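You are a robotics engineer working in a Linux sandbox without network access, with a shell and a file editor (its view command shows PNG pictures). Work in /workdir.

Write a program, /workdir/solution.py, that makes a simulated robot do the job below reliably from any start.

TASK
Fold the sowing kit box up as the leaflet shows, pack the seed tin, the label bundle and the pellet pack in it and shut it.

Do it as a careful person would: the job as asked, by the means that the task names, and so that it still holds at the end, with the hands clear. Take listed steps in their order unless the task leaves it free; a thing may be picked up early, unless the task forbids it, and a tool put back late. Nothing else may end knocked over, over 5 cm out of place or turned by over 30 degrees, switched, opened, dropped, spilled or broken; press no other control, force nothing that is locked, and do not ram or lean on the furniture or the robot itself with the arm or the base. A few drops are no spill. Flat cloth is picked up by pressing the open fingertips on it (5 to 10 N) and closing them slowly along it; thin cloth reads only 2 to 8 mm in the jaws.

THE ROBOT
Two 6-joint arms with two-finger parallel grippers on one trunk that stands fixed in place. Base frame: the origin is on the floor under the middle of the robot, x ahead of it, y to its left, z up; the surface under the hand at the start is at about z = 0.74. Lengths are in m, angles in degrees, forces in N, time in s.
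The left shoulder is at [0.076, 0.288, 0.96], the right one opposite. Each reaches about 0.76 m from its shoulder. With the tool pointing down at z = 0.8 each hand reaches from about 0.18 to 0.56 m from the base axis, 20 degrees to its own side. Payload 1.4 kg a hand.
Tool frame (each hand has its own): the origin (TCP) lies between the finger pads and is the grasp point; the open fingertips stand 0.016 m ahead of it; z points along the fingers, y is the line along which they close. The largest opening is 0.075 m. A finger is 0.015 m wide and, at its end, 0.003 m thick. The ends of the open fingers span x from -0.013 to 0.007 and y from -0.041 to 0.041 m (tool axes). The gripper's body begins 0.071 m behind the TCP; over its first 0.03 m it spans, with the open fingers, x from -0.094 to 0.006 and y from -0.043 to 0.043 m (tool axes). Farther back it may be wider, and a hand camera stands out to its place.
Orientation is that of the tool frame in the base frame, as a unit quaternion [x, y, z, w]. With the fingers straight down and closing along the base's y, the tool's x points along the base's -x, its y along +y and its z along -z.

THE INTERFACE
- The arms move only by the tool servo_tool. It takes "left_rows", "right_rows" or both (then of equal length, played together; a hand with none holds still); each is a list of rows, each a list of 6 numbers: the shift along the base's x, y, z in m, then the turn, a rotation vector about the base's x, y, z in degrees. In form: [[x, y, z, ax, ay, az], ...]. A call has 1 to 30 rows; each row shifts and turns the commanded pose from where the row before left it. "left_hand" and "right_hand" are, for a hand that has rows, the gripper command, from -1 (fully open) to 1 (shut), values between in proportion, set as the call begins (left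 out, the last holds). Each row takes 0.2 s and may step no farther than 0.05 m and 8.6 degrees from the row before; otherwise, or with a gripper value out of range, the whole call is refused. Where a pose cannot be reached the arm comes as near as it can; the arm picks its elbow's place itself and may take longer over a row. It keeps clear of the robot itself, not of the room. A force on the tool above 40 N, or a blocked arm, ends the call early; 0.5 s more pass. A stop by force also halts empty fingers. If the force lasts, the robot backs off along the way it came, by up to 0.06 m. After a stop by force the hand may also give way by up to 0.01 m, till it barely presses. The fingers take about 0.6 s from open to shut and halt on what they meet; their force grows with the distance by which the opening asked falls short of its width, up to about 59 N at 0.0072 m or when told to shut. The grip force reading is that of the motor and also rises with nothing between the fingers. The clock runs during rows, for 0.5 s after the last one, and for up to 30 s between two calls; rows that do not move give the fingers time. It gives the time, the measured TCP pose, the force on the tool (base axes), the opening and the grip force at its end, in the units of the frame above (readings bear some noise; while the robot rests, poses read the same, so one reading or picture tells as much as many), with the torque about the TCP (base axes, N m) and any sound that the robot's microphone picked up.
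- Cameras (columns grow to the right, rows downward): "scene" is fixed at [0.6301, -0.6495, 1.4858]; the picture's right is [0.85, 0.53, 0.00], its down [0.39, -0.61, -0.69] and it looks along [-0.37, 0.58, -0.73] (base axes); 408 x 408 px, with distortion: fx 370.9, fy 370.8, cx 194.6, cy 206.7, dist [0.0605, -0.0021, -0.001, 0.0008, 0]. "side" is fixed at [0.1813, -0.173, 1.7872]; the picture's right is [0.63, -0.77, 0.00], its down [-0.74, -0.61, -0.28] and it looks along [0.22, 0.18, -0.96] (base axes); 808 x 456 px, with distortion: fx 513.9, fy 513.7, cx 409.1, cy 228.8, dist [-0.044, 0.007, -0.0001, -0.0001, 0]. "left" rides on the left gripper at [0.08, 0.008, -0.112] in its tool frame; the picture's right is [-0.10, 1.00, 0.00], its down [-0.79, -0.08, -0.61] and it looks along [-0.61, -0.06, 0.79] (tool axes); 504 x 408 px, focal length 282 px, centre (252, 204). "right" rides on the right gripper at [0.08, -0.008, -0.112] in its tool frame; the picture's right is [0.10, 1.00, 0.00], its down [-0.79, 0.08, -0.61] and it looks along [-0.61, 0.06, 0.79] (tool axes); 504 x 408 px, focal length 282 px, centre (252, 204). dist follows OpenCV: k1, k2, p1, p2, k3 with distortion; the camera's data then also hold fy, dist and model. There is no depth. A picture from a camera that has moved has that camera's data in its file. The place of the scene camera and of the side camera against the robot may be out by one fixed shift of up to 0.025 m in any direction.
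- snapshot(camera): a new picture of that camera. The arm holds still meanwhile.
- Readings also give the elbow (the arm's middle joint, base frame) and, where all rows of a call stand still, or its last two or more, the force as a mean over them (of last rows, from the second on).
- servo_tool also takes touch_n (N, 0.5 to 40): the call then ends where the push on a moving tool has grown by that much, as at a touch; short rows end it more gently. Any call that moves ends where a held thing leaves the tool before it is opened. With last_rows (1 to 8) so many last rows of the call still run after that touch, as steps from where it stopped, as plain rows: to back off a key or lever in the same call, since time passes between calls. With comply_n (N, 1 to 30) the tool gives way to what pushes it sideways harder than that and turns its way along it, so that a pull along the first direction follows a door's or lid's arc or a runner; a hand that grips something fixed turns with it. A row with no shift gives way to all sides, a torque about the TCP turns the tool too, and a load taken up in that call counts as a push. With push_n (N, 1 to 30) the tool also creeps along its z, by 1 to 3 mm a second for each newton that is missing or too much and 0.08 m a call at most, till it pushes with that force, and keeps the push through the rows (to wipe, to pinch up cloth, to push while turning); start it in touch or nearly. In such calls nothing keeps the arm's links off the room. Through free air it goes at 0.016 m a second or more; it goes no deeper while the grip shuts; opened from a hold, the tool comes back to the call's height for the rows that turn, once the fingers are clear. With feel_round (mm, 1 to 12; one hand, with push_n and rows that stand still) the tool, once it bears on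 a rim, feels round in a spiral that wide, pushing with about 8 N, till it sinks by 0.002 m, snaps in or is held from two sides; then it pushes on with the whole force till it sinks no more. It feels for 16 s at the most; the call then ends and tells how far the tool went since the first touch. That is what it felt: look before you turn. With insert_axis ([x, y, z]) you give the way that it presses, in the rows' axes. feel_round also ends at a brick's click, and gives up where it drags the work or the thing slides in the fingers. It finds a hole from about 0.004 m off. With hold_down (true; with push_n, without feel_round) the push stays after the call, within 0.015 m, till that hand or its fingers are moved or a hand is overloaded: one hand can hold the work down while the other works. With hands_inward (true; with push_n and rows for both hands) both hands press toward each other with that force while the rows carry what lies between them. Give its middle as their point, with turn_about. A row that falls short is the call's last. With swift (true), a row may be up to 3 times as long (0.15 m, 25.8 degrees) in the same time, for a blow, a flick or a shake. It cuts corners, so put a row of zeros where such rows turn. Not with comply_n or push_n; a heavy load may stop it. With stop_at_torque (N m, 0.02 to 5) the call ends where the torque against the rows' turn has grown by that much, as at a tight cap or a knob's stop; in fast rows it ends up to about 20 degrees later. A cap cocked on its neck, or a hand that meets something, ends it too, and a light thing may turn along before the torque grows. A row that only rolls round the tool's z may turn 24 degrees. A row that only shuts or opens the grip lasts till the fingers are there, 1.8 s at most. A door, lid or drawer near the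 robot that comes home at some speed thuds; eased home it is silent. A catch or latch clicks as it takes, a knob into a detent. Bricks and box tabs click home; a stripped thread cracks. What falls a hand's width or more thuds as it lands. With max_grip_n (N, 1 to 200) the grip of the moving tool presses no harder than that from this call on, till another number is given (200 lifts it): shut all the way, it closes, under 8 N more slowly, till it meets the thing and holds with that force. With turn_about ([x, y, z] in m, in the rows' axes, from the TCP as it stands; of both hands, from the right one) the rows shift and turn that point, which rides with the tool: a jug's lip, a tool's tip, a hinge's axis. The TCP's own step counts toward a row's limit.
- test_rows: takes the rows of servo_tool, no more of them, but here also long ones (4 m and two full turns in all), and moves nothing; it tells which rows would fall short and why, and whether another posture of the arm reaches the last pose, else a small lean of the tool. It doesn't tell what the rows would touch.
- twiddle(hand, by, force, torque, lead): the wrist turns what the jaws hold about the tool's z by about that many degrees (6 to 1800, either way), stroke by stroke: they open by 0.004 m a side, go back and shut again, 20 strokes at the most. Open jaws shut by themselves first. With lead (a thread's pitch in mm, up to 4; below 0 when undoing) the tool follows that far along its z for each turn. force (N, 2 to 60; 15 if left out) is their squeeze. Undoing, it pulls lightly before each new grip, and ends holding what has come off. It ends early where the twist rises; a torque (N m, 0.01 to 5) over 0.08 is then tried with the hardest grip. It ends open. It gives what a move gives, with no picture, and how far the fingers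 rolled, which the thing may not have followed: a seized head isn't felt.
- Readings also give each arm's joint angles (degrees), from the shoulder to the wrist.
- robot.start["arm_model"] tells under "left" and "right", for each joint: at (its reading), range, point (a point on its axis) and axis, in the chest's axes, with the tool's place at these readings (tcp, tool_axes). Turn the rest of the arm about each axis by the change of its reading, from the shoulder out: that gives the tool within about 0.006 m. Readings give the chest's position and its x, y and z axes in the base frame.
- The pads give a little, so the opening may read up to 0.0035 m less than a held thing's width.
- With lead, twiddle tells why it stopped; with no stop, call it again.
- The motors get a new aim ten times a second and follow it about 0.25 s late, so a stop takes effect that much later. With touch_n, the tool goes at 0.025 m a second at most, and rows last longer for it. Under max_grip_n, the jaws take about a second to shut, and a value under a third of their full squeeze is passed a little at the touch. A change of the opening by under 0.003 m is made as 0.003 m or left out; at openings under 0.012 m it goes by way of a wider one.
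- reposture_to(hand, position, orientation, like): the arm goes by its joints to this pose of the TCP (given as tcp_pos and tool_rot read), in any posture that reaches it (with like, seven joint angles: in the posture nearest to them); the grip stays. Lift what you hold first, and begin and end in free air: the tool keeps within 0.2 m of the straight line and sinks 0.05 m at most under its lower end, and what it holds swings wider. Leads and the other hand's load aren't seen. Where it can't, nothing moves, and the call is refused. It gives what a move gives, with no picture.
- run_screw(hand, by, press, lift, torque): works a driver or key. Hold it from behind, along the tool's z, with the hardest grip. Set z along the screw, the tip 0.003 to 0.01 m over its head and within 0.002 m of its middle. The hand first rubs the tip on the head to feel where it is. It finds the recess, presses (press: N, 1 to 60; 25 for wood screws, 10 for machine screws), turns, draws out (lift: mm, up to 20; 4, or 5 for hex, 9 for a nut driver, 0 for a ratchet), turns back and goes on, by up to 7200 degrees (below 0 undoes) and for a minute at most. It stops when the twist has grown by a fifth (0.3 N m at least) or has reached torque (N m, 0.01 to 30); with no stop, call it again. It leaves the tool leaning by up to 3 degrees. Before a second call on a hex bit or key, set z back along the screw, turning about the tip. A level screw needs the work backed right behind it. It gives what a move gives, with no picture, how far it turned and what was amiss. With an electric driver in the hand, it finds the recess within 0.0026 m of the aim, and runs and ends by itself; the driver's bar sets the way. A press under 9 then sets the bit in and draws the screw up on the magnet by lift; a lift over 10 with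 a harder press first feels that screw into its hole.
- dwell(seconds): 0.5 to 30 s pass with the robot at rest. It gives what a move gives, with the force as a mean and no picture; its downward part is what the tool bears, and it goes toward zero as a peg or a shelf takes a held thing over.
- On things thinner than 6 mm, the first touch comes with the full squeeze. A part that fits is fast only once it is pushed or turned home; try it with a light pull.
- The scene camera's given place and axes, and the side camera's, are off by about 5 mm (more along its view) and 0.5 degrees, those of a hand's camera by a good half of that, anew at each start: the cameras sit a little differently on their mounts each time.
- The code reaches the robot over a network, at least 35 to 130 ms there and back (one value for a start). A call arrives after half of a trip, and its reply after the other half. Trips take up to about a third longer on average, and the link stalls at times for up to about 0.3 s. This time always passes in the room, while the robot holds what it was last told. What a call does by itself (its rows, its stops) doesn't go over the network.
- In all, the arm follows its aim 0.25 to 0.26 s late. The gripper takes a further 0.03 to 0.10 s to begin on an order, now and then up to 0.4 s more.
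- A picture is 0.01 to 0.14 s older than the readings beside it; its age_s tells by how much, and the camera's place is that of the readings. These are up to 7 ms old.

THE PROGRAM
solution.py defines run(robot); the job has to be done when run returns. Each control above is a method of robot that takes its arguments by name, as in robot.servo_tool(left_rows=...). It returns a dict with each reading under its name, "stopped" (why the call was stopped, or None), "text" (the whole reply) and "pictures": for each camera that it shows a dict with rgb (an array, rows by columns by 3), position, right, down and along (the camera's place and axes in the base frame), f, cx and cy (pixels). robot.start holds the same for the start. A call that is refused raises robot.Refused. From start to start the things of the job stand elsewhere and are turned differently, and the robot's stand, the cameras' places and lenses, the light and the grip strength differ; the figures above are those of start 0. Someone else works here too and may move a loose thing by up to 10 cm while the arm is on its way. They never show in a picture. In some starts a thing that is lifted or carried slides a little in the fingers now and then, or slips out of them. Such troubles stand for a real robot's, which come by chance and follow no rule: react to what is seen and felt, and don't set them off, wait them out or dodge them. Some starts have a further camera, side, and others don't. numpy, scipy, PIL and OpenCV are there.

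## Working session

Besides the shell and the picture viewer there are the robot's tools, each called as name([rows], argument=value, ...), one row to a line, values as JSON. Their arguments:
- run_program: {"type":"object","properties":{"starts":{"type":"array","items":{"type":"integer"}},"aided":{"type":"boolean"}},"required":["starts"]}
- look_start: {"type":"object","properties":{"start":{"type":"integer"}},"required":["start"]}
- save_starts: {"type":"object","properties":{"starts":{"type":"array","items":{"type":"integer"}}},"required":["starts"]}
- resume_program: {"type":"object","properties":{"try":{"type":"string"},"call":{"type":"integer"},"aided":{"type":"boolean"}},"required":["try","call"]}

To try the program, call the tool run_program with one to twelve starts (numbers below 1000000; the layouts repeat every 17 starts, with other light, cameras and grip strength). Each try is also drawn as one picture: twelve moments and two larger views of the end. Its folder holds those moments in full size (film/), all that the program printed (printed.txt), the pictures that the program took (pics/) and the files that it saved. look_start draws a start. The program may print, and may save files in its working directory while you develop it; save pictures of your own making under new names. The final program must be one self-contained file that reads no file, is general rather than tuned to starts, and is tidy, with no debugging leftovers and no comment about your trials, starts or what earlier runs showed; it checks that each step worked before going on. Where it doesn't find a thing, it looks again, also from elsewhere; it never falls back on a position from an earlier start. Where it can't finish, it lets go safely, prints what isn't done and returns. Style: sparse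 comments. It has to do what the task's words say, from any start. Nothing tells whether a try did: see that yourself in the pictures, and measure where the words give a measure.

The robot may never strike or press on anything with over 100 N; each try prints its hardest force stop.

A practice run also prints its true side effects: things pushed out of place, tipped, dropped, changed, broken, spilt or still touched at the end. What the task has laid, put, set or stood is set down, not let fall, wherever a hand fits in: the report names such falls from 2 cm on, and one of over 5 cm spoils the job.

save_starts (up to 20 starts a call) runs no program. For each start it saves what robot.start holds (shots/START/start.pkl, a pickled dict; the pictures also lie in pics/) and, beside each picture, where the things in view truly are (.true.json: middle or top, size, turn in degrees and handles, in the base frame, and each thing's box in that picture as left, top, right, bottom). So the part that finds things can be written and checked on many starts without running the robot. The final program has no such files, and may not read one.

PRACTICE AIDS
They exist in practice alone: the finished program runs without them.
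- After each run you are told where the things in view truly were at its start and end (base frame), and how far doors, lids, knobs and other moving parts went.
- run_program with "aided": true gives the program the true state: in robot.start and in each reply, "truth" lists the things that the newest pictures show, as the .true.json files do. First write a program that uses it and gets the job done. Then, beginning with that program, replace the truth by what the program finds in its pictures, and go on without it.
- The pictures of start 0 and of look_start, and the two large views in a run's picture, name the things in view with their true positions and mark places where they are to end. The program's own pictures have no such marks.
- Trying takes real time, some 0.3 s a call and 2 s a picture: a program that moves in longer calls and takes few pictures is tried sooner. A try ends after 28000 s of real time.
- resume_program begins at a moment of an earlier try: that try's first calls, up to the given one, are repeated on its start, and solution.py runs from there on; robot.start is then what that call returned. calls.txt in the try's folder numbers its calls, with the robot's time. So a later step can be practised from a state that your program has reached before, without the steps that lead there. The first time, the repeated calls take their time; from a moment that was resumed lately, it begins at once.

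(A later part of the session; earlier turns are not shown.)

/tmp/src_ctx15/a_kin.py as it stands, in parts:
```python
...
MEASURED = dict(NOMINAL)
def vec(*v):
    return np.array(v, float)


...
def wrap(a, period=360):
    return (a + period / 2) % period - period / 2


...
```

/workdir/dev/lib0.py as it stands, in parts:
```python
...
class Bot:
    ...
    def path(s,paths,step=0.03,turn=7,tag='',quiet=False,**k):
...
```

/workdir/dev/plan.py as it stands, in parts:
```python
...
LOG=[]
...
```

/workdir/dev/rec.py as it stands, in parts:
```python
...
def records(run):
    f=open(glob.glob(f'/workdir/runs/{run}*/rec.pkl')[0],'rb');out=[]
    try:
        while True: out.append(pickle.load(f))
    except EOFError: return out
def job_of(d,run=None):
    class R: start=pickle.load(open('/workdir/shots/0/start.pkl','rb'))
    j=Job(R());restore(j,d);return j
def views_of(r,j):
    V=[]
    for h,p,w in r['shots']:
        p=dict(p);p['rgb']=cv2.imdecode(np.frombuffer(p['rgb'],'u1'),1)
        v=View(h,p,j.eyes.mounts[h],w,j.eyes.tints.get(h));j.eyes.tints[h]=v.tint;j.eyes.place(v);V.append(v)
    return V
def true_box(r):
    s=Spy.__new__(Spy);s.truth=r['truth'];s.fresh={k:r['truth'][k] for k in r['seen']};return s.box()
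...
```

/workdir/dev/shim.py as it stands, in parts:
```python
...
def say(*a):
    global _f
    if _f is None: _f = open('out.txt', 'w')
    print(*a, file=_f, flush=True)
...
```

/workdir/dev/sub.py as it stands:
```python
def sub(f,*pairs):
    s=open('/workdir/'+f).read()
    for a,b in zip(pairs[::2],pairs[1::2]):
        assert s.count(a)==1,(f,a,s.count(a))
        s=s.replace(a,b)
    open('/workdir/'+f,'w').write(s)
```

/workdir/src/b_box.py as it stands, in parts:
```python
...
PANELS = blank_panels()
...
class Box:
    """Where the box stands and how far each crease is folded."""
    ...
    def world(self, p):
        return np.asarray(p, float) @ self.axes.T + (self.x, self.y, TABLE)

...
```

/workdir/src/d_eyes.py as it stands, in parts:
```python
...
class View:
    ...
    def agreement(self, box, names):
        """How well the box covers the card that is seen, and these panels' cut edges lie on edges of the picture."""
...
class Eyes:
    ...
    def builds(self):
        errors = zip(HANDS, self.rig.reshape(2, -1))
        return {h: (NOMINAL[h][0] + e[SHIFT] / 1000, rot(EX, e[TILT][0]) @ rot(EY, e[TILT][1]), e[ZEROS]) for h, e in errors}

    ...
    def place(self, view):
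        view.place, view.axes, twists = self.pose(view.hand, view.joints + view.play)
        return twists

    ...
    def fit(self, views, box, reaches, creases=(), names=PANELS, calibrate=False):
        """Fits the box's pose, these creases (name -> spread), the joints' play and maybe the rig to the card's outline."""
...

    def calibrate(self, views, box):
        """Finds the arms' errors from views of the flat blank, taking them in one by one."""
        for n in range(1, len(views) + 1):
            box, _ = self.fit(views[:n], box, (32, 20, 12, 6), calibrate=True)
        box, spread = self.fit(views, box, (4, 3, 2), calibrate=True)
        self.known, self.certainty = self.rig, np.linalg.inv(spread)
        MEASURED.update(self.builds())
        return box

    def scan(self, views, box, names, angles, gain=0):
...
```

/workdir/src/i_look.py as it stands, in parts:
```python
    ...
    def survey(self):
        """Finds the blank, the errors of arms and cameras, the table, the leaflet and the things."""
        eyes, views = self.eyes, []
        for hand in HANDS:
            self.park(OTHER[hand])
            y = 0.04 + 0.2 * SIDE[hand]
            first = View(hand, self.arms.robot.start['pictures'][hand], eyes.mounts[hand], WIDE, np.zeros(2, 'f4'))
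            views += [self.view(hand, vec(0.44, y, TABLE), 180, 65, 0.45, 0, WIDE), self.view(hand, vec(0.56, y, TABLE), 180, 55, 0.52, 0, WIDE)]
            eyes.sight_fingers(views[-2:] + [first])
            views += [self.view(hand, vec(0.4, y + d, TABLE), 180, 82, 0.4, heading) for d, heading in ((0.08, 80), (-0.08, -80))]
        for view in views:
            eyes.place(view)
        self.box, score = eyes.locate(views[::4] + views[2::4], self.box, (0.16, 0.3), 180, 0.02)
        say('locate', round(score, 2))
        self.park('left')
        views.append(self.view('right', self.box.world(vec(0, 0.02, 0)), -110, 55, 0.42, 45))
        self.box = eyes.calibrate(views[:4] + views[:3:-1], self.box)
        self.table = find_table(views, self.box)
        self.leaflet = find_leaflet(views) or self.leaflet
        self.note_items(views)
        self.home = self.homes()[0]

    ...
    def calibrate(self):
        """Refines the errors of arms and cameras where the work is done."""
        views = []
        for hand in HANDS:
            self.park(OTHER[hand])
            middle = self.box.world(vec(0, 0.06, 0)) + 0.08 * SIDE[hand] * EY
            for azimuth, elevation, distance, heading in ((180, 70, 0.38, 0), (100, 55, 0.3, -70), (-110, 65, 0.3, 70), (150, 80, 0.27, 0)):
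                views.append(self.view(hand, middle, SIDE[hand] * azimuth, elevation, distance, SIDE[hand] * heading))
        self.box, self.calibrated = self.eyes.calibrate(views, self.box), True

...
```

```bash
cd /workdir && cat dev/shim.py && cat src/c_arms.py && ls dev
```

```text
import pickle, time, zlib
from PIL import Image
np.set_printoptions(precision=4, suppress=True, linewidth=170)
OFF0 = {'left': np.array([-0.6, -0.09, 0.01, -0.27, 2.12, -2.8]), 'right': np.array([0.29, 0.12, 0.14, 0.64, -1.96, -2.59])}
_f = None
MOCK = globals().get('MOCK', False)
STATES = pickle.loads(zlib.decompress(STATE_BYTES)) if STATE_BYTES else []
STATE = STATES[0] if STATES else None
def say(*a):
    global _f
    if _f is None: _f = open('out.txt', 'w')
    print(*a, file=_f, flush=True)
def fmt(v, n=1): return '[' + ' '.join(f'{x:.{n}f}' for x in v) + ']'
SHORT = {n: ''.join(w[0] for w in n.split()).upper() for n in PANELS}
class Spy:
    def __init__(s, robot):
        s.robot = robot; s.start = robot.start; s.Refused = robot.Refused; s.n = 0; s.truth = {}; s.fresh = {}; s.job = None; s.log = []; s.last = robot.start; s.verbose = True; s.note(robot.start); s.prev = ''
        s.aim = {h: (np.array(s.start[h + '_tcp_pos']), Rot.from_quat(s.start[h + '_tool_rot']).as_matrix()) for h in HANDS}; s.states = {}
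        if STATE: s.n = STATE['n']; s.aim = dict(STATE['aim']); s.truth = {**STATE['truth'], **s.truth}
    def keep(s):
        j = s.job
        s.pics = pickle.dumps({h: {k: v for k, v in s.start['pictures'][h].items() if k != 'rgb'} for h in HANDS})
        pickle.dump(dict(n=s.n, aim=dict(s.aim), truth=dict(s.truth), holder=j.holder, held_at=j.held_at, pictures=s.pics, job=plain(j),
                         reading={k: v for k, v in s.last.items() if k not in ('pictures', 'text', 'truth')}), open('states.pkl', 'ab'))
    def note(s, r):
        t = r.get('truth')
        if t: s.fresh = {x['name'].replace('sowing kit box ', ''): x for x in t}; s.truth.update(s.fresh)
    def box(s):
        b = s.truth['sowing kit box']; c = b['centre']
        A = [(PANELS[k][1][:2], np.array(s.fresh[k]['pivot'][:2]) - c[:2]) for k in ('left side', 'right side', 'back wall', 'front wall') if k in s.fresh]
        y2 = np.degrees(np.arctan2(sum(a[0] * b[1] - a[1] * b[0] for a, b in A), sum(a @ b for a, b in A))) if A else b['yaw']
        return Box(c[0], c[1], b['yaw'] + 0.5 * np.clip(wrap(y2 - b['yaw']), -1, 1), {n: s.truth[n]['now'] if n in s.truth and n != 'base' else 0.0 for n in PANELS})
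    def state(s):
        if 'sowing kit box' not in s.truth: return ''
        b = s.box(); t = s.truth['sowing kit box']['tilt']
        return f'box {b.x*1e3:.0f} {b.y*1e3:.0f} {b.yaw:.1f}' + (f' tilt{t}' if t else ''), {SHORT[n]: round(a) for n, a in b.angles.items()}
    def servo_tool(s, **k):
        r = s.robot.servo_tool(**k); s.n += 1; s.note(r); s.last = r
        for h in HANDS:
            if True:
                p, R = s.aim[h]
                for row in k.get(h + '_rows', []): p = p + row[:3]; R = Rot.from_rotvec(row[3:], degrees=True).as_matrix() @ R
                s.aim[h] = (np.array(r[h + '_tcp_pos']), Rot.from_quat(r[h + '_tool_rot']).as_matrix()) if r['stopped'] else (p, R)
        s.keep()
        odd = [f'{k}: {str(v)[:90]}' for k, v in r.items() if k not in s.start and 'joints allow' not in k and 'mean force' not in k and 'so far' not in k]
        if s.verbose or odd:
            o = f'#{s.n}'; st = s.state()
            for h in HANDS:
                if h + '_rows' in k and s.job:
                    a = s.job.arms; a.reading = r; b = s.box() if st else s.job.box
                    o += f" {h[0].upper()}{fmt(b.local(a.point(h, NOSE)) * 1e3, 0) if b else ''} w{r[h + '_width'] * 1e3:.0f} f{fmt(-np.array(r[h + '_force']) @ (b.axes if b else np.eye(3)), 0)}"
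            if st:
                if s.prev:
                    o += ' ' + ' '.join(f'{n}={a}' for n, a in st[1].items() if a != s.prev[1][n]) + (' ' + st[0] if st[0] != s.prev[0] else '')
                s.prev = st
            if any('would meet' in x for x in odd):
                a = s.job.arms; P = {}
                for h in HANDS:
                    p, R = a.aim[h]
                    for row in k.get(h + '_rows', []): p = p + row[:3]; R = Rot.from_rotvec(row[3:], degrees=True).as_matrix() @ R
                    P[h] = arm_spheres(h, ik(h, p, R, NOMINAL)[0], a.width(h))
                odd.append(f'GAP {sphere_gap(*P.values()):.3f} trunk {min(trunk_gap(x) for x in P.values()):.3f}')
            say(o, *odd)
        return r
    def reposture_to(s, hand, position, orientation):
        r = s.robot.reposture_to(hand=hand, position=position, orientation=orientation); s.n += 1; s.note(r); s.last = r
        s.aim[hand] = np.array(position), Rot.from_quat(orientation).as_matrix(); s.keep()
        say(f'#{s.n} reposture', hand, fmt((np.array(r[hand + '_tcp_pos']) - position) * 1e3), r['stopped']); return r
    def dwell(s, seconds):
        r = s.robot.dwell(seconds=seconds); s.n += 1; s.note(r); s.last = r; s.keep(); say(f'#{s.n} dwell', r.get('heard', '')); return r
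    def snapshot(s, camera):
        r = s.robot.snapshot(camera=camera); s.n += 1; s.note(r); s.shot = r; s.keep(); return r
    def photo(s, camera, name):
        r = s.snapshot(camera); Image.fromarray(r['pictures'][camera]['rgb']).save(name + '.png')
        s.log.append((camera, name, {k: v for k, v in {**s.last, **r}.items() if k != 'text'})); pickle.dump(s.log, open('log.pkl', 'wb'))
    def summary(s):
        st = s.state(); say('==', st[0], ' '.join(f'{n}={a}' for n, a in st[1].items() if a))
OPT = dict(trust=True, until=None, verbose=True, limit=4)
def plain(j):
    e = j.eyes
    return dict(box=(j.box.x, j.box.y, j.box.yaw, dict(j.box.angles)), home=j.home and (j.home.x, j.home.y, j.home.yaw), table=j.table,
                leaflet=(j.leaflet.middle - j.leaflet.half * j.leaflet.axes[:, 1], j.leaflet.middle + j.leaflet.half * j.leaflet.axes[:, 1]),
                items={n: (i.place, i.yaw) for n, i in j.items.items()}, flags=(j.arms.clicks, j.calibrated), righted=set(j.righted),
                eyes=(e.rig, e.known, e.certainty, dict(e.tints), e.mounts), adrift=dict(j.arms.adrift))
def restore(j, d):
    j.box = Box(*d['box']); j.home = d['home'] and Box(*d['home']); j.table = d['table']; j.leaflet = Leaflet(*d['leaflet'])
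    j.items = {n: Item(n, *v) for n, v in d['items'].items()}; j.arms.clicks, j.calibrated = d['flags']; j.righted = set(d.get('righted', ()))
    e = j.eyes; j.arms.adrift = dict(d['adrift'])
    if len(d['eyes'][0]) == 24:
        e.tints, e.mounts = d['eyes'][3:]; e.rig = e.known = np.concatenate([np.r_[r[:6], np.zeros(5), r[6:]] for r in d['eyes'][0].reshape(2, 12)])
    else: e.rig, e.known, e.certainty, e.tints, e.mounts = d['eyes']
    if j.home: MEASURED.update(e.builds())
def record(kind, **k):
    pickle.dump(dict(kind=kind, **k), open('rec.pkl', 'ab'))
class Stop(Exception): pass
class DevJob(Job):
    def __init__(j, robot):
        global STATE
        if STATES and not MOCK: STATE = min(STATES, key=lambda d: abs(d['reading']['t'] - robot.start['t']) + 1e3 * sum(np.linalg.norm(vec(*d['reading'][h + '_tcp_pos']) - robot.start[h + '_tcp_pos']) for h in HANDS))
        j.spy = spy = Spy(robot); spy.verbose = OPT['verbose']; j.shots = []; j.seen = {}
        if STATE and 'left' not in spy.start.get('pictures', {}) or STATE: spy.start = {**spy.start, 'pictures': pickle.loads(STATE['pictures'])}
        Job.__init__(j, spy); spy.job = j
        if MOCK: robot.job = j
        take = j.eyes.take
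        def taking(hand):
            v = take(hand); r = spy.shot; p = dict(r['pictures'][hand]); p['rgb'] = cv2.imencode('.png', np.asarray(p['rgb']))[1].tobytes()
            j.shots.append((hand, p, j.arms.width(hand))); j.seen.update(spy.fresh if r.get('truth') else {}); return v
        j.eyes.take = taking
        if STATE: restore(j, STATE['job']); j.arms.aim = dict(STATE['aim']); j.holder = STATE['holder']; j.held_at = STATE['held_at']
    def noted(j, kind, fn, *a, **extra):
        j.shots, j.seen = [], {}; before = plain(j); t = time.process_time()
        try: return fn(j, *a)
        finally:
            record(kind, n=j.spy.n, doing=j.doing, before=before, after=plain(j), shots=j.shots, truth=dict(j.spy.truth), seen=list(j.seen), **extra)
            b = j.box; o = f'{kind.upper()} #{j.spy.n} t{j.spy.last["t"]:.0f} cpu{time.process_time() - t:.1f} box {b.x*1e3:.0f} {b.y*1e3:.0f} {b.yaw:.1f}'
            if 'sowing kit box' in j.spy.truth:
                T = j.spy.box(); o += f' err {(b.x-T.x)*1e3:.1f} {(b.y-T.y)*1e3:.1f} {wrap(b.yaw-T.yaw):.1f}'
                o += ' ' + ' '.join(f"{SHORT[n]}={T.angles[n]:.0f}" + ('' if n in j.seen else '?') + (f'({b.angles[n]-T.angles[n]:+.0f})' if abs(b.angles[n]-T.angles[n]) > 1.5 else '') for n in PANELS if max(abs(T.angles[n]), abs(b.angles[n])) > 1.5)
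                for n, i in j.items.items():
                    if n in j.seen and (kind != 'look' or np.linalg.norm(i.place[:2] - j.seen[n]['centre'][:2]) > 0.006): o += f" {n[-6:]}{fmt((i.place[:2] - j.seen[n]['centre'][:2]) * 1e3, 0)}" + ('' if i.round else f"{wrap(i.yaw - j.seen[n]['yaw'], 180):.0f}")
                if OPT['trust'] and kind == 'look' and not MOCK: j.box = (T if np.hypot(b.x - T.x, b.y - T.y) > 0.007 or abs(wrap(b.yaw - T.yaw)) > 2 else b).bent({n: T.angles[n] if n in j.seen else b.angles[n] for n in PANELS})
            else: o += ' ' + ' '.join(f'{SHORT[n]}={a:.0f}' for n, a in b.angles.items() if abs(a) > 1.5)
            say(o, *[f'MISSING {n}' for n in SIZES if n not in j.items]); j.spy.keep()
    def survey(j):
        if STATE: return
        j.noted('survey', Job.survey); d = plain(j)
        xs = np.arange(0.1, 0.45, 0.002); ys = np.arange(-0.7, 0, 0.002)
        say('  leaflet', *[fmt(p[:2], 3) for p in d['leaflet']], 'near', round(xs[np.argmax(j.on_table(np.c_[xs, 0 * xs]) > 0)], 3), 'right', round(ys[np.argmax(j.on_table(np.c_[0 * ys + 0.42, ys]) > 0)], 3), 'home', fmt(d['home'], 3), 'rig', *[fmt(r[:9]) for r in j.eyes.rig.reshape(2, -1)])
    def calibrate(j):
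        j.noted('calibrate', Job.calibrate); say('  rig', *[fmt(r) for r in j.eyes.rig.reshape(2, -1)])
    def look(j, changed=(), loose=()): j.noted('look', Job.look, changed, loose, changed=list(changed), loose=list(loose))
    def look_again(j, hand, item): return j.noted('hover', Job.look_again, hand, item, name=item.name)
    def search(j, name): j.noted('search', Job.search, name, name=name)
    def steps(j):
        for step in Job.steps(j):
            if OPT['until'] and re.search(OPT['until'], step[0]) or j.tries[step[0]] >= OPT['limit'] and 'slide' not in step[0]: raise Stop
            yield step
def run(robot):
    job = DevJob(robot)
    try: job.work(); say('DONE')
    except Stop: say('STOPPED')
    except Trouble as trouble:
        say('FAILED', job.doing, trouble); job.recover()
    except Exception:
        import traceback; say('CRASH', traceback.format_exc())
        if MOCK: raise


class Trouble(Exception):
    pass


class OutOfReach(Trouble):
    pass


class Arms:
    """Both arms, moved along paths of joint readings."""

    def __init__(self, robot):
        self.robot = robot
        self.reading = robot.start
        MEASURED.update(NOMINAL)
        self.aim = {h: self.read(h) for h in HANDS}
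        self.adrift = dict.fromkeys(HANDS, 0)
        self.fleeing, self.clicks = False, 0

    def call(self, control, **arguments):
        reply = getattr(self.robot, control)(**arguments)
        self.clicks += str(reply.get('heard')).count('click')
        return reply

    def read(self, hand):
        return vec(*self.reading[hand + '_tcp_pos']), Rot.from_quat(self.reading[hand + '_tool_rot']).as_matrix()

    def width(self, hand):
        return self.reading[hand + '_width']

    def joints(self, hand):
        return ik(hand, *self.read(hand), NOMINAL)[0]

    def aimed(self, hand):
        return ik(hand, *self.aim[hand], NOMINAL)[0]

    def pose(self, hand):
        return fk(hand, self.joints(hand))

    def point(self, hand, point):
        p, R = self.pose(hand)
        return p + R @ point

    def spheres(self, hand):
        return arm_spheres(hand, self.joints(hand), self.width(hand))

    def force(self, hand, point):
        """The force that the hand puts on what it touches, from how far the joints give."""
        q = self.joints(hand)
        weight = 1 / vec(0.5, 0.5, 0.5, 0.07, 0.07, 0.07)
        torque = STIFFNESS * np.radians(self.aimed(hand) - q)
        return np.linalg.lstsq(jacobian(hand, q, point) * weight[:, None], weight * torque, rcond=None)[0]

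    def run(self, paths, widths=None, step=0.03, turn=6.0, carry=False, **options):
        """Plays the paths together. Card that slips from between the fingers is no reason to stop."""
        at = dict(self.aim)
        rows, knots = {h: [] for h in paths}, []
        for i in range(max(len(path) for path in paths.values())):
            moves = {}
            for h, path in paths.items():
                p, R = fk(h, path[min(i, len(path) - 1)], NOMINAL)
                moves[h] = np.r_[p - at[h][0], rotvec(R @ at[h][1].T)]
                at[h] = p, R
            size = max(max(np.linalg.norm(m[:3]) / step, np.linalg.norm(m[3:]) / turn) for m in moves.values())
            n = max(int(np.ceil(size - 1e-6)), 1)
            knots += [i] * n
            for h, m in moves.items():
                rows[h] += [(m / n).tolist()] * n
        grips = {h + '_hand': float(np.clip(1 - 2 * w / WIDE, -1, 1)) for h, w in (widths or {}).items()}
        for first in range(0, len(knots), 30):
            self.reading = self.call('servo_tool', **{h + '_rows': r[first:first + 30] for h, r in rows.items()}, **grips, **options)
            stop = self.reading['stopped']
            if stop:
                done = knots[first + int((re.findall(r'row (\d+)', stop) or [1])[0]) - 1]
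                rest = {h: paths[h][min(done, len(paths[h]) - 1):] if h in paths else [self.aimed(h)] for h in HANDS}
                self.aim, self.adrift = {h: self.read(h) for h in HANDS}, dict.fromkeys(HANDS, 0)
                if carry or 'left the tool' not in stop:
                    raise Trouble(stop)
                return self.run(rest, widths, step, turn, **options)
            for h in paths:
                short = ''.join(str(v) for k, v in self.reading.items() if k.startswith(h + ' hand out'))
                self.adrift[h] += sum(float(m) + float(d) / 500 for m, d in re.findall(r'by ([\d.]+) m and ([\d.]+) deg', short))
        self.aim = at
        if max(self.adrift[h] for h in paths) > 0.015 and not self.fleeing:
            raise Trouble('an arm fell short of its way')

    def rehome(self, hand, q):
        """Goes to a posture by an absolute order, after which the aim is known exactly again."""
        p, R = fk(hand, q, NOMINAL)
        self.reading = self.call('reposture_to', hand=hand, position=p.tolist(), orientation=Rot.from_matrix(R).as_quat().tolist())
        self.aim[hand], self.adrift[hand] = self.read(hand) if self.reading['stopped'] else (p, R), 0

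    def move(self, hand, path, width=None, **options):
        self.run({hand: np.atleast_2d(path)}, None if width is None else {hand: width}, **options)

    def jaws(self, hand, width, force=200, wait=4):
        """Opens or shuts the jaws where the hand is and waits till they rest."""
        self.move(hand, [self.aimed(hand)] * wait, width, max_grip_n=force)
        for _ in range(5):
            before = self.width(hand)
            self.move(hand, [self.aimed(hand)])
            if abs(self.width(hand) - before) < 0.0007:
                break
        return self.width(hand)

    def settle(self, hand, where, R, point, tolerance=0.0012, lead=0, **options):
        """Brings a point of the tool to a place in free air and returns the aim's lead."""
        for _ in range(5):
            self.move(hand, solve(hand, where + lead, R, point), step=0.015, **options)
            error = where - self.point(hand, point)
            if np.linalg.norm(error * (1, 1, 0.4)) < tolerance:
                break
            lead = lead + 0.6 * error
        return lead


def solve(hand, where, R, point, force=None):
    """Joint angles that put a point of the tool somewhere, and press there with a force."""
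    q = ik(hand, where - apply(R, point), R)[0]
    return q if force is None else q + np.degrees(apply(jacobian(hand, q, point), force) / STIFFNESS)


def most_press(hand, q, point):
    """The hardest push down that keeps the aim near enough to the tool for the arm not to count as blocked."""
    J = jacobian(hand, q, point)
    return 0.085 / np.linalg.norm((J * (J[..., 2] / STIFFNESS)[..., None]).sum(-2), axis=-1)


def pressing(hand, where, R, point, press, push=0):
    q = solve(hand, where, R, point)
    J = jacobian(hand, q, point)
    give = apply(J, push - np.minimum(press, most_press(hand, q, point))[..., None] * EZ) / STIFFNESS
    return q + np.degrees(give) / np.maximum(np.linalg.norm((J * give[..., None]).sum(-2), axis=-1, keepdims=True) / 0.087, 1)
c1.py
c2.py
c3.py
c4.py
c5.py
c6.py
c7.py
c8.py
col.py
dry.py
e1.py
e2.py
e3.py
e4.py
e5.py
e6.py
feas.py
fit0.py
fit1.py
fit2.py
fr.py
geo.py
hs.py
it.py
jl.py
kin.py
kin0.py
l1.py
l2.py
lf.py
lib0.py
lidest.py
mont.py
old_pincer.py
old_two.py
p1.py
pk.py
plan.py
poses.json
rec.py
res.pkl
shim.py
shim_old.py
slot.py
sub.py
t1.py
t10.py
t11.py
t12.py
t13.py
t14.py
t15.py
t16.py
t2.py
t3.py
t4.py
t5.py
t6.py
t7.py
t8.py
t9.py
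tk.py
top.py
v0.py
v1.py
```

```bash
cd /workdir && cp -r src /tmp/src_ctx16 && cat dev/plan.py && ls runs | tail -50 | tr '\n' ' ' && for r in runs/085*; do echo $r; grep -E "^(locate|SURVEY|CALIBRATE)" $r/out.txt | cut -c1-160; done
```

```text
"""Offline planning helpers: exec the sources with a fake robot."""
import glob,pickle,sys,time
import numpy as np
G={'__name__':'sol','MOCK':True,'STATE_BYTES':None}
src=''.join(open(f).read() for f in sorted(glob.glob('/workdir/src/*.py')))+open('/workdir/dev/shim.py').read()
exec(compile(src,'src','exec'),G);globals().update({k:v for k,v in G.items() if not k.startswith('__')})
LOG=[]
G['say']=lambda *a:LOG.append(' '.join(map(str,a)))
class Planned(Exception): pass
def planner(box,leaflet=((0.616,-0.056),(0.530,0.362)),edge=0.15):
    class R: start=pickle.load(open('/workdir/shots/0/start.pkl','rb'))
    job=Job(R());job.box=box;job.leaflet=Leaflet(vec(*leaflet[0],TABLE),vec(*leaflet[1],TABLE))
    job.table=np.array([[-1,0,edge],[1,0,-1.],[0,1,-1],[0,-1,-1]])
    def stop(*a,**k): raise Planned
    job.take_hold=job.let_go=job.park=stop
    pair=job.pair
    def spy(*a,**k):
        r=pair(*a,**k);LOG.append(f'score {r[2]:.1f}');return r
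    job.pair=spy
    return job
def attempt(box,fn,*a,**k):
    LOG.clear();job=planner(box,**k);t=time.time()
    try: getattr(job,fn)(*a)
    except Planned: pass
    except Trouble as e: LOG.append('NO')
    return ' '.join(LOG)+f' ({time.time()-t:.1f}s)'
TRAY=dict(left_side=89,right_side=89,left_front_ear=90,right_front_ear=90,left_back_ear=85,right_back_ear=85,front_wall=90,wall_top=88,inner_wall=92)
def why(box,fn,*a):
    job=planner(box)
    def pair(works,spots,states,press,push,what):
        for w in sorted(works,key=lambda w:w[1]-worth(w[0]))[:8]: print('  work room %.1f cost %.1f'%w[:2],[x for x in w[6] if np.ndim(x)==0])
        for h in HANDS:
            f=job.stances(h,spots,states,press);print('  stances',h,len(f),[(round(x[0],1),fmt(box.local(x[2][1])*1e3,0),fmt(-x[2][2][:,2]@box.axes,2)) for x in f[:3]])
            ws=sorted([w for w in works if w[2]!=h],key=lambda w:w[1]-worth(w[0]))[:4]
            for w in ws:
                if f:
                    g=sphere_gap(arm_spheres(w[2],w[3],w[5])[:,None],arm_spheres(h,vec(*[x[1] for x in f]),0)[None]);i=np.argmax(g.min(0));print('     gaps',fmt(g[:,i]*1e3,0))
        raise Planned
    job.pair=pair
    try: getattr(job,fn)(*a)
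    except Planned: pass
064_start0 064_start13 064_start16 064_start6 064_start8 065_start0 066_start4 067_start0 068_start0 069_start0 070_start0 071_start4 072_start4 073_start0 074_start4 075_start0 076_start4 077_start0 077_start10 077_start13 077_start16 077_start7 077_start8 078_start0 079_start10 080_start7 081_start1 081_start11 081_start12 081_start2 081_start3 081_start4 081_start5 081_start6 081_start9 082_start6 083_start6 084_start6 085_start18 085_start20 085_start24 085_start25 085_start26 085_start27 085_start28 085_start29 085_start30 085_start31 085_start32 085_start33 runs/085_start18
locate 0.99
SURVEY #22 t57 cpu6.3 box 384 114 42.9 err -0.7 -0.5 -0.1  ed tin[-1 1] bundle[-0 1]0 t pack[-1 1]0
CALIBRATE #98 t226 cpu1.6 box 383 -44 -0.1 err -1.8 -1.8 -0.1  ed tin[-1 1] bundle[-0 1]0 t pack[5 -1]0
runs/085_start20
locate 0.72
SURVEY #22 t54 cpu6.3 box 355 341 168.6 err 30.4 122.1 -177.6  ed tin[0 -3] bundle[0 -4]1 t pack[2 -5]-1
CALIBRATE #177 t379 cpu1.4 box 377 65 181.0 err 2.1 127.8 -176.8  ed tin[11 -2] bundle[1 -2]1 t pack[-0 -28]1
runs/085_start24
locate 0.91
SURVEY #22 t52 cpu5.8 box 414 300 26.8 err 1.0 0.3 -0.2  ed tin[0 -1] bundle[3 -2]0 t pack[0 -1]-0
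CALIBRATE #158 t333 cpu1.4 box 384 -45 0.2 err -0.2 -0.1 0.1  ed tin[3 -1] bundle[3 -2]0 t pack[7 -1]0
runs/085_start25
locate 0.71
SURVEY #22 t52 cpu5.9 box 363 360 161.6 err 50.4 117.8 -176.4  ed tin[5 -5] bundle[4 -7]-6 MISSING pellet pack
CALIBRATE #192 t410 cpu1.4 box 381 56 -184.4 err 8.6 123.9 178.8  ed tin[9 -4] bundle[11 -27]-1 t pack[-2 -5]2
runs/085_start26
locate 1.11
SURVEY #23 t57 cpu5.9 box 430 210 -14.5 err -0.3 -0.2 0.2  ed tin[0 0] bundle[1 1]-1 t pack[2 1]-0
CALIBRATE #167 t340 cpu1.4 box 384 -48 0.5 err -0.0 -0.7 0.3  ed tin[4 -2] bundle[5 -1]0 t pack[5 -2]0
runs/085_start27
locate 1.03
SURVEY #23 t56 cpu5.9 box 457 175 2.8 err 1.1 -0.2 0.6  ed tin[2 -1] bundle[4 1]0 t pack[2 -1]-1
CALIBRATE #103 t221 cpu1.4 box 419 -47 0.0 err 0.5 -1.0 0.2  ed tin[2 -1] bundle[4 1]0 t pack[4 -2]1
runs/085_start28
locate 1.3
SURVEY #23 t58 cpu6.0 box 498 135 13.1 err 2.1 1.6 0.1  ed tin[0 -0] bundle[3 -1]-0 t pack[1 1]0
CALIBRATE #126 t260 cpu1.5 box 415 -43 -0.4 err 1.1 0.5 -0.3  ed tin[0 -0] bundle[15 -1]0 t pack[0 -2]0
runs/085_start29
locate 0.97
SURVEY #22 t58 cpu5.7 box 370 251 -175.5 err -4.4 130.0 -177.4  ed tin[-0 3] bundle[-0 1]-2 t pack[-4 -2]0
CALIBRATE #122 t256 cpu1.4 box 384 55 -182.3 err 5.7 129.8 179.9  ed tin[0 -1] bundle[8 0]-1 t pack[-4 -2]0
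runs/085_start30
locate 1.2
SURVEY #22 t54 cpu6.2 box 460 148 18.5 err 1.5 0.1 0.4  ed tin[1 -0] bundle[0 -1]-1 t pack[-1 -2]-0
CALIBRATE #98 t208 cpu1.4 box 418 -46 -0.2 err 0.5 -0.6 -0.1  ed tin[8 -1] bundle[0 -1]-1 t pack[-1 -2]-0
runs/085_start31
locate 0.78
SURVEY #23 t59 cpu5.8 box 336 243 11.2 err 1.1 -1.2 0.2  ed tin[2 -0] bundle[2 2]-0 MISSING pellet pack
CALIBRATE #153 t334 cpu1.5 box 384 -46 0.4 err 0.9 -1.2 0.2  ed tin[4 3] bundle[-0 5]-1 t pack[1 -1]0
runs/085_start32
locate 0.79
SURVEY #23 t55 cpu6.1 box 411 231 170.1 err 28.1 128.0 -176.7  ed tin[3 3] bundle[3 3]-2 t pack[2 2]0
CALIBRATE #152 t290 cpu1.4 box 384 59 174.9 err 10.6 129.8 178.9  ed tin[-1 0] bundle[-10 -1]0 t pack[1 0]-1
runs/085_start33
locate 0.97
SURVEY #23 t56 cpu5.1 box 343 130 167.0 err 0.8 2.0 0.0  ed tin[2 1] bundle[1 -1]-1 t pack[3 -0]0
CALIBRATE #129 t253 cpu1.5 box 377 65 178.7 err -0.9 1.3 -0.2  ed tin[3 -3] bundle[1 -3]0 t pack[8 -3]0
```

```bash
cd /workdir && cat src/b_box.py
```

```text
CARD = 0.003
CREASE = 1.75
BAND_OFFSET = 0.01
LEAFLET_LEAN = 20.0
LEAFLET_HEIGHT = 0.28
LEAFLET_WIDTH = 0.42
SIZES = {'seed tin': (0.053, 0.053, 0.02), 'label bundle': (0.1, 0.02, 0.018), 'pellet pack': (0.07, 0.045, 0.02)}


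def mirrored(half):
    return half + [(-x, y) for x, y in half[::-1]]


def blank_panels():
    """Name -> (parent, middle of the crease, outward direction, outline) of the flat blank."""
    panels = {
        'base': (None, (0, 0), (0, 1), mirrored([(81.5, -76.6), (81.5, 76.5)])),
        'front wall': ('base', (0, -76.6), (0, -1), mirrored([(82.5, -124.7), (82.5, -76.6)])),
        'wall top': ('front wall', (0, -124.7), (0, -1), mirrored([(79.5, -131.5), (79.5, -124.7)])),
        'inner wall': ('wall top', (0, -131.5), (0, -1), mirrored([(76.5, -177.8), (79, -131.5)])),
        'back wall': ('base', (0, 76.5), (0, 1), mirrored([(81.5, 76.5), (81.5, 124.3)])),
        'lid': ('back wall', (0, 124.3), (0, 1), mirrored([(77, 124.3), (77, 267.6)])),
        'lid flap': ('lid', (0, 267.6), (0, 1), mirrored([(73, 267.6), (61, 310.1)])),
    }
    right = {
        'side': ('base', (81.5, 0), (1, 0), [(81.5, -73.3), (130.3, -73.3), (130.3, 73.3), (81.5, 73.3)]),
        'front ear': ('side', (106.8, -73.3), (0, -1),
                      [(85, -133.2), (118, -133.2), (128.5, -115), (128.5, -73.3), (85, -73.3)]),
        'back ear': ('side', (106.8, 73.3), (0, 1), [(85, 73.3), (128.5, 73.3), (128.5, 110), (118, 130), (85, 130)]),
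        'lid wing': ('lid', (77, 198), (1, 0), [(77, 132), (86, 134.5), (95, 141), (104, 151), (112, 163),
                                                (117.7, 176), (117.7, 247), (77, 262.5)]),
    }
    for word, s in (('left', -1), ('right', 1)):
        for name, (parent, crease, out, outline) in right.items():
            panels[f'{word} {name}'] = (f'{word} side' if parent == 'side' else parent, (s * crease[0], crease[1]),
                                        (s * out[0], out[1]), [(s * x, y) for x, y in outline[::s]])
    return {name: (parent, vec(*crease, CARD * 500) / 1000, vec(*out, 0), np.array(outline) / 1000)
            for name, (parent, crease, out, outline) in panels.items()}


PANELS = blank_panels()
EXTENTS = {name: (np.r_[panel[3].min(0), 0], np.r_[panel[3].max(0), CARD]) for name, panel in PANELS.items()}


def slab_gap(points, slabs, far=0.016):
    """The least distance, up to `far`, from each set of points (..., n, 3) to slabs (axes, origin, low and high corner)."""
    flat = points.reshape(-1, 3)
    least = np.full(len(flat), far)
    bounds = [(R @ (low + high) / 2 + t, np.abs(R) @ (high - low) / 2 + far) for R, t, low, high in slabs]
    near = np.flatnonzero(flat[:, 2] < max((middle[2] + half[2] for middle, half in bounds), default=0))
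    x, y, z = flat[near].T.copy()
    for (R, t, low, high), (middle, half) in zip(slabs, bounds):
        i = near[(np.abs(x - middle[0]) < half[0]) & (np.abs(y - middle[1]) < half[1]) & (np.abs(z - middle[2]) < half[2])]
        p = (flat[i] - t) @ R
        least[i] = np.minimum(least[i], np.linalg.norm(np.maximum(np.maximum(low - p, p - high), 0), axis=1))
    return least.reshape(points.shape[:-1]).min(-1)


def raised(states):
    """The slabs of all panels that are off the table in any of these states."""
    return list({np.round(slab[0], 2).tobytes() + slab[2].tobytes(): slab for s in states for slab in s.slabs(s.flat())}.values())


class Box:
    """Where the box stands and how far each crease is folded."""

    def __init__(self, x, y, yaw, angles=None):
        self.x, self.y, self.yaw = x, y, yaw
        self.angles = dict.fromkeys(PANELS, 0.0) if angles is None else dict(angles)
        self.placed = {}

    def but(self, **angles):
        return Box(self.x, self.y, self.yaw, {**self.angles, **{k.replace('_', ' '): v for k, v in angles.items()}})

    def bent(self, angles):
        return Box(self.x, self.y, self.yaw, {**self.angles, **angles})

    @property
    def axes(self):
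        return rot(EZ, self.yaw)

    def world(self, p):
        return np.asarray(p, float) @ self.axes.T + (self.x, self.y, TABLE)

    def local(self, p):
        return (np.asarray(p, float) - (self.x, self.y, TABLE)) @ self.axes

    def frames(self):
        """Name -> (R, t) that take points of the flat blank to where that panel has them."""
        frames = self.placed
        for name, (parent, crease, out, _) in PANELS.items():
            if name in frames:
                break
            if parent is None:
                frames[name] = self.axes, vec(self.x, self.y, TABLE)
            else:
                R, t = frames[parent]
                fold = rot((out[1], -out[0], 0), self.angles[name])
                frames[name] = R @ fold, t + R @ (crease - fold @ crease)
        return frames

    def slabs(self, skip=()):
        return [(R, t, *EXTENTS[name]) for name, (R, t) in self.frames().items() if name not in skip]

    def flat(self):
        """The panels that lie on the table."""
        return [n for n, (R, t) in self.frames().items() if R[2, 2] > 0.97 and (R @ PANELS[n][1] + t)[2] < TABLE + 0.01]

    def corners(self, name):
        R, t = self.frames()[name]
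        outline = PANELS[name][3]
        return np.vstack([np.c_[outline, np.full(len(outline), z)] for z in (0, CARD)]) @ R.T + t

    def hinge(self, name):
        """A point on a crease and the axis about which it folds."""
        _, crease, out, _ = PANELS[name]
        R, t = self.frames()[name]
        return R @ crease + t, R @ np.cross(out, EZ)

    def spring(self, name, angle):
        """The moment that holds a crease at an angle, from where it rests now."""
        _, crease, out, outline = PANELS[name]
        edge = outline[np.abs((outline - crease[:2]) @ out[:2]) < 0.001]
        strain = min(angle - self.angles[name], 17.5 + 0.3 * max(angle, 25))
        return CREASE * np.ptp(edge, axis=0).max() * np.radians(strain + 6)


def rest_after(angle):
    return float(np.clip(0.62 * (angle - 18), 0, 95))


def reach_of(name):
    _, crease, out, outline = PANELS[name]
    return ((outline - crease[:2]) @ out[:2]).max()


def edge_of(name):
    _, crease, out, _ = PANELS[name]
    return crease * (1, 1, 0) + reach_of(name) * out


def footing(spot):
    """The mean lever at which the table's friction acts on card that is pressed down at a spot."""
    low, high = next(e for e in EXTENTS.values() if (e[0][:2] <= spot).all() and (spot <= e[1][:2]).all())
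    corners = grid(*zip(low[:2], high[:2])).T
    offsets = np.abs(corners - spot)
    return (1 - offsets / (high - low)[:2]).prod(1) @ np.linalg.norm(offsets, axis=1)


class Item:
    """One of the things to pack, lying flat."""

    def __init__(self, name, place, yaw):
        self.name, self.place, self.yaw = name, np.asarray(place, float), yaw
        self.size, self.round = vec(*SIZES[name]), name == 'seed tin'

    def slab(self):
        half = self.size * (0.5, 0.5, 0)
        return rot(EZ, self.yaw), self.place, -half, self.size - half

    def outline(self, length=1.0, offset=0.0):
        """Points round its foot and its top, or round a share of its length, in its own frame."""
        angles = np.arange(0, 360, 22.5)
        ring = np.c_[cosd(angles), sind(angles)]
        ring = ring if self.round else np.clip(2 * ring, -1, 1) * (length, 1)
        return np.vstack([np.c_[ring / 2, 0 * angles + z] for z in (0, 1)]) * self.size + offset * EX

    def points(self, *part):
        return self.outline(*part) @ rot(EZ, self.yaw).T + self.place


class Leaflet:
    """The leaflet's stand, as a board that leans back from the line between its two front feet."""

    def __init__(self, right, left):
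        self.middle, self.half = (right + left) / 2, np.linalg.norm(left - right) / 2
        along = unit(left - right)
        self.axes = np.c_[np.cross(along, EZ), along, EZ]

    def gap(self, spheres):
        x, y, z = np.moveaxis((spheres[..., :3] - self.middle) @ self.axes, -1, 0)
        out = np.stack([z * sind(LEAFLET_LEAN) - x * cosd(LEAFLET_LEAN), np.abs(y) - self.half, z - LEAFLET_HEIGHT], -1)
        return (np.linalg.norm(np.maximum(out, 0), axis=-1) + np.minimum(out.max(-1), 0) - spheres[..., 3]).min(-1)
```

```bash
cd /workdir && python - <<'E'
import sys;sys.path.insert(0,'/workdir/dev')
from sub import sub
sub('src/d_eyes.py','''    def calibrate(self, views, box):
        """Finds the arms' errors from views of the flat blank, taking them in one by one."""
        for n in range(1, len(views) + 1):
            box, _ = self.fit(views[:n], box, (32, 20, 12, 6), calibrate=True)
        box, spread = self.fit(views, box, (4, 3, 2), calibrate=True)
        self.known, self.certainty = self.rig, np.linalg.inv(spread)
        MEASURED.update(self.builds())
        return box
''','''    def calibrate(self, views, guesses):
        """Finds the flat blank near one of these guesses and the arms' errors, taking the views in one by one."""
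        results = []
        for box in guesses:
            self.rig = self.known
            for view in views:
                view.play = np.zeros(6)
            for n in range(1, len(views) + 1):
                box, _ = self.fit(views[:n], box, (32, 20, 12, 6), calibrate=True)
            box, spread = self.fit(views, box, (4, 3, 2), calibrate=True)
            results.append((sum(v.agreement(box, PANELS) for v in views), box, spread, self.rig, [v.play for v in views]))
        say('agreement', *[round(r[0]) for r in results])
        _, box, spread, self.rig, plays = max(results, key=lambda r: r[0])
        self.known, self.certainty = self.rig, np.linalg.inv(spread)
        for view, play in zip(views, plays):
            view.play = play
            self.place(view)
        MEASURED.update(self.builds())
        return box
''')
sub('src/i_look.py','''        self.box = eyes.calibrate(views[:4] + views[:3:-1], self.box)
''','''        reverse = Box(*self.box.world(vec(0, 0.13, 0))[:2], wrap(self.box.yaw + 180))
        self.box = eyes.calibrate(views[:4] + views[:3:-1], [self.box, reverse])
''','''self.eyes.calibrate(views, self.box), True''','''self.eyes.calibrate(views, [self.box]), True''')
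E
cat > dev/sv.py <<'E'
import sys;sys.path.insert(0,'/workdir/dev')
from rec import *
import os
def redo(run):
    r=records(run)[0]
    if r['kind']!='survey' or len(r['shots'])!=9: return
    j=job_of(r['before']);j.eyes.tints={}
    V=views_of(r,j);it=iter(V);j.view=lambda *a,**k:next(it);j.park=lambda h:None
    start=pickle.load(open('/workdir/shots/0/start.pkl','rb'))
    sf=j.eyes.sight_fingers;j.eyes.sight_fingers=lambda vs:sf(vs[:2])
    LOG.clear();t=time.time();j.survey();T=true_box(r);b=j.box
    print(run,' '.join(LOG),'err %.1f %.1f %.1f'%((b.x-T.x)*1e3,(b.y-T.y)*1e3,wrap(b.yaw-T.yaw)),list(j.items),round(time.time()-t,1),flush=True)
for p in sys.argv[1:]:
    for d in sorted(glob.glob(f'/workdir/runs/{p}*')):
        if os.path.exists(d+'/rec.pkl'): redo(os.path.basename(d))
E
export OMP_NUM_THREADS=1 OPENBLAS_NUM_THREADS=1; (python dev/sv.py 085 > /tmp/a.txt 2>&1 & python dev/sv.py 081 077 > /tmp/b.txt 2>&1; wait); cat /tmp/a.txt /tmp/b.txt
```

```text
085_start18 locate 1.0 agreement 281366 249709 err -0.9 -0.8 -0.1 ['seed tin', 'label bundle', 'pellet pack'] 7.0
085_start20 locate 0.73 agreement 251904 224902 err -2.2 -0.5 0.2 ['seed tin', 'label bundle', 'pellet pack'] 6.6
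085_start24 locate 0.93 agreement 229398 201604 err 1.1 0.3 -0.3 ['seed tin', 'label bundle', 'pellet pack'] 8.3
085_start25 locate 0.71 agreement 209533 235502 err 0.0 0.2 -0.1 ['seed tin', 'label bundle'] 7.4
085_start26 locate 1.07 agreement 242827 208399 err 1.4 -1.3 -0.1 ['seed tin', 'label bundle', 'pellet pack'] 6.5
085_start27 locate 1.03 agreement 260326 223202 err 0.9 -0.7 0.4 ['seed tin', 'label bundle', 'pellet pack'] 6.9
085_start28 locate 1.3 agreement 279316 243642 err 2.7 0.6 -0.2 ['seed tin', 'label bundle', 'pellet pack'] 6.8
085_start29 locate 0.97 agreement 232136 266384 err 1.1 -0.3 -0.3 ['seed tin', 'label bundle', 'pellet pack'] 8.2
085_start30 locate 1.22 agreement 290827 256361 err 1.2 -0.1 0.4 ['seed tin', 'label bundle', 'pellet pack'] 8.8
085_start31 locate 0.77 agreement 244751 216602 err 0.8 -0.7 0.0 ['seed tin', 'label bundle'] 7.1
085_start32 locate 0.79 agreement 199574 230272 err 0.3 0.6 -0.1 ['seed tin', 'label bundle', 'pellet pack'] 7.3
085_start33 locate 0.95 agreement 236903 203096 err 0.3 2.5 0.1 ['seed tin', 'label bundle', 'pellet pack'] 6.0
081_start1 locate 0.93 agreement 224578 258050 err 1.4 -0.4 -0.6 ['seed tin', 'label bundle', 'pellet pack'] 6.2
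081_start11 locate 1.21 agreement 283402 246584 err 1.5 2.6 0.3 ['seed tin', 'label bundle', 'pellet pack'] 7.5
081_start12 locate 0.93 agreement 224578 258050 err 1.4 -0.4 -0.6 ['seed tin', 'label bundle', 'pellet pack'] 9.5
081_start2 locate 0.86 agreement 244930 216238 err -0.8 -1.2 0.1 ['seed tin', 'label bundle', 'pellet pack'] 7.2
081_start3 locate 0.73 agreement 241532 213660 err -1.4 -0.8 0.2 ['seed tin', 'label bundle', 'pellet pack'] 7.2
081_start4 locate 1.08 agreement 270160 230644 err 0.3 0.6 0.3 ['seed tin', 'label bundle', 'pellet pack'] 7.4
081_start5 locate 1.01 agreement 241634 209300 err -2.9 1.2 0.7 ['seed tin', 'label bundle', 'pellet pack'] 7.2
081_start6 locate 1.23 agreement 249728 216176 err 0.0 -1.0 0.5 ['seed tin', 'label bundle', 'pellet pack'] 10.4
081_start9 locate 0.93 agreement 224457 191514 err 1.9 -0.1 0.1 ['seed tin', 'label bundle', 'pellet pack'] 6.8
077_start0 locate 1.17 agreement 287588 250517 err 0.4 -1.3 0.4 ['seed tin', 'label bundle', 'pellet pack'] 7.1
077_start10 locate 1.2 agreement 273598 234887 err 2.4 -1.0 0.3 ['seed tin', 'label bundle', 'pellet pack'] 7.0
077_start13 locate 1.22 agreement 285929 251661 err 2.2 -0.3 0.4 ['seed tin', 'label bundle', 'pellet pack'] 6.3
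077_start16 locate 0.9 agreement 231760 199132 err 0.7 1.6 0.2 ['seed tin', 'label bundle', 'pellet pack'] 6.6
077_start7 locate 0.88 agreement 224388 195514 err -0.1 -0.3 0.0 ['seed tin', 'label bundle', 'pellet pack'] 7.1
077_start8 locate 0.8 agreement 209535 237132 err 0.2 1.3 -0.2 ['seed tin', 'label bundle'] 7.3
```

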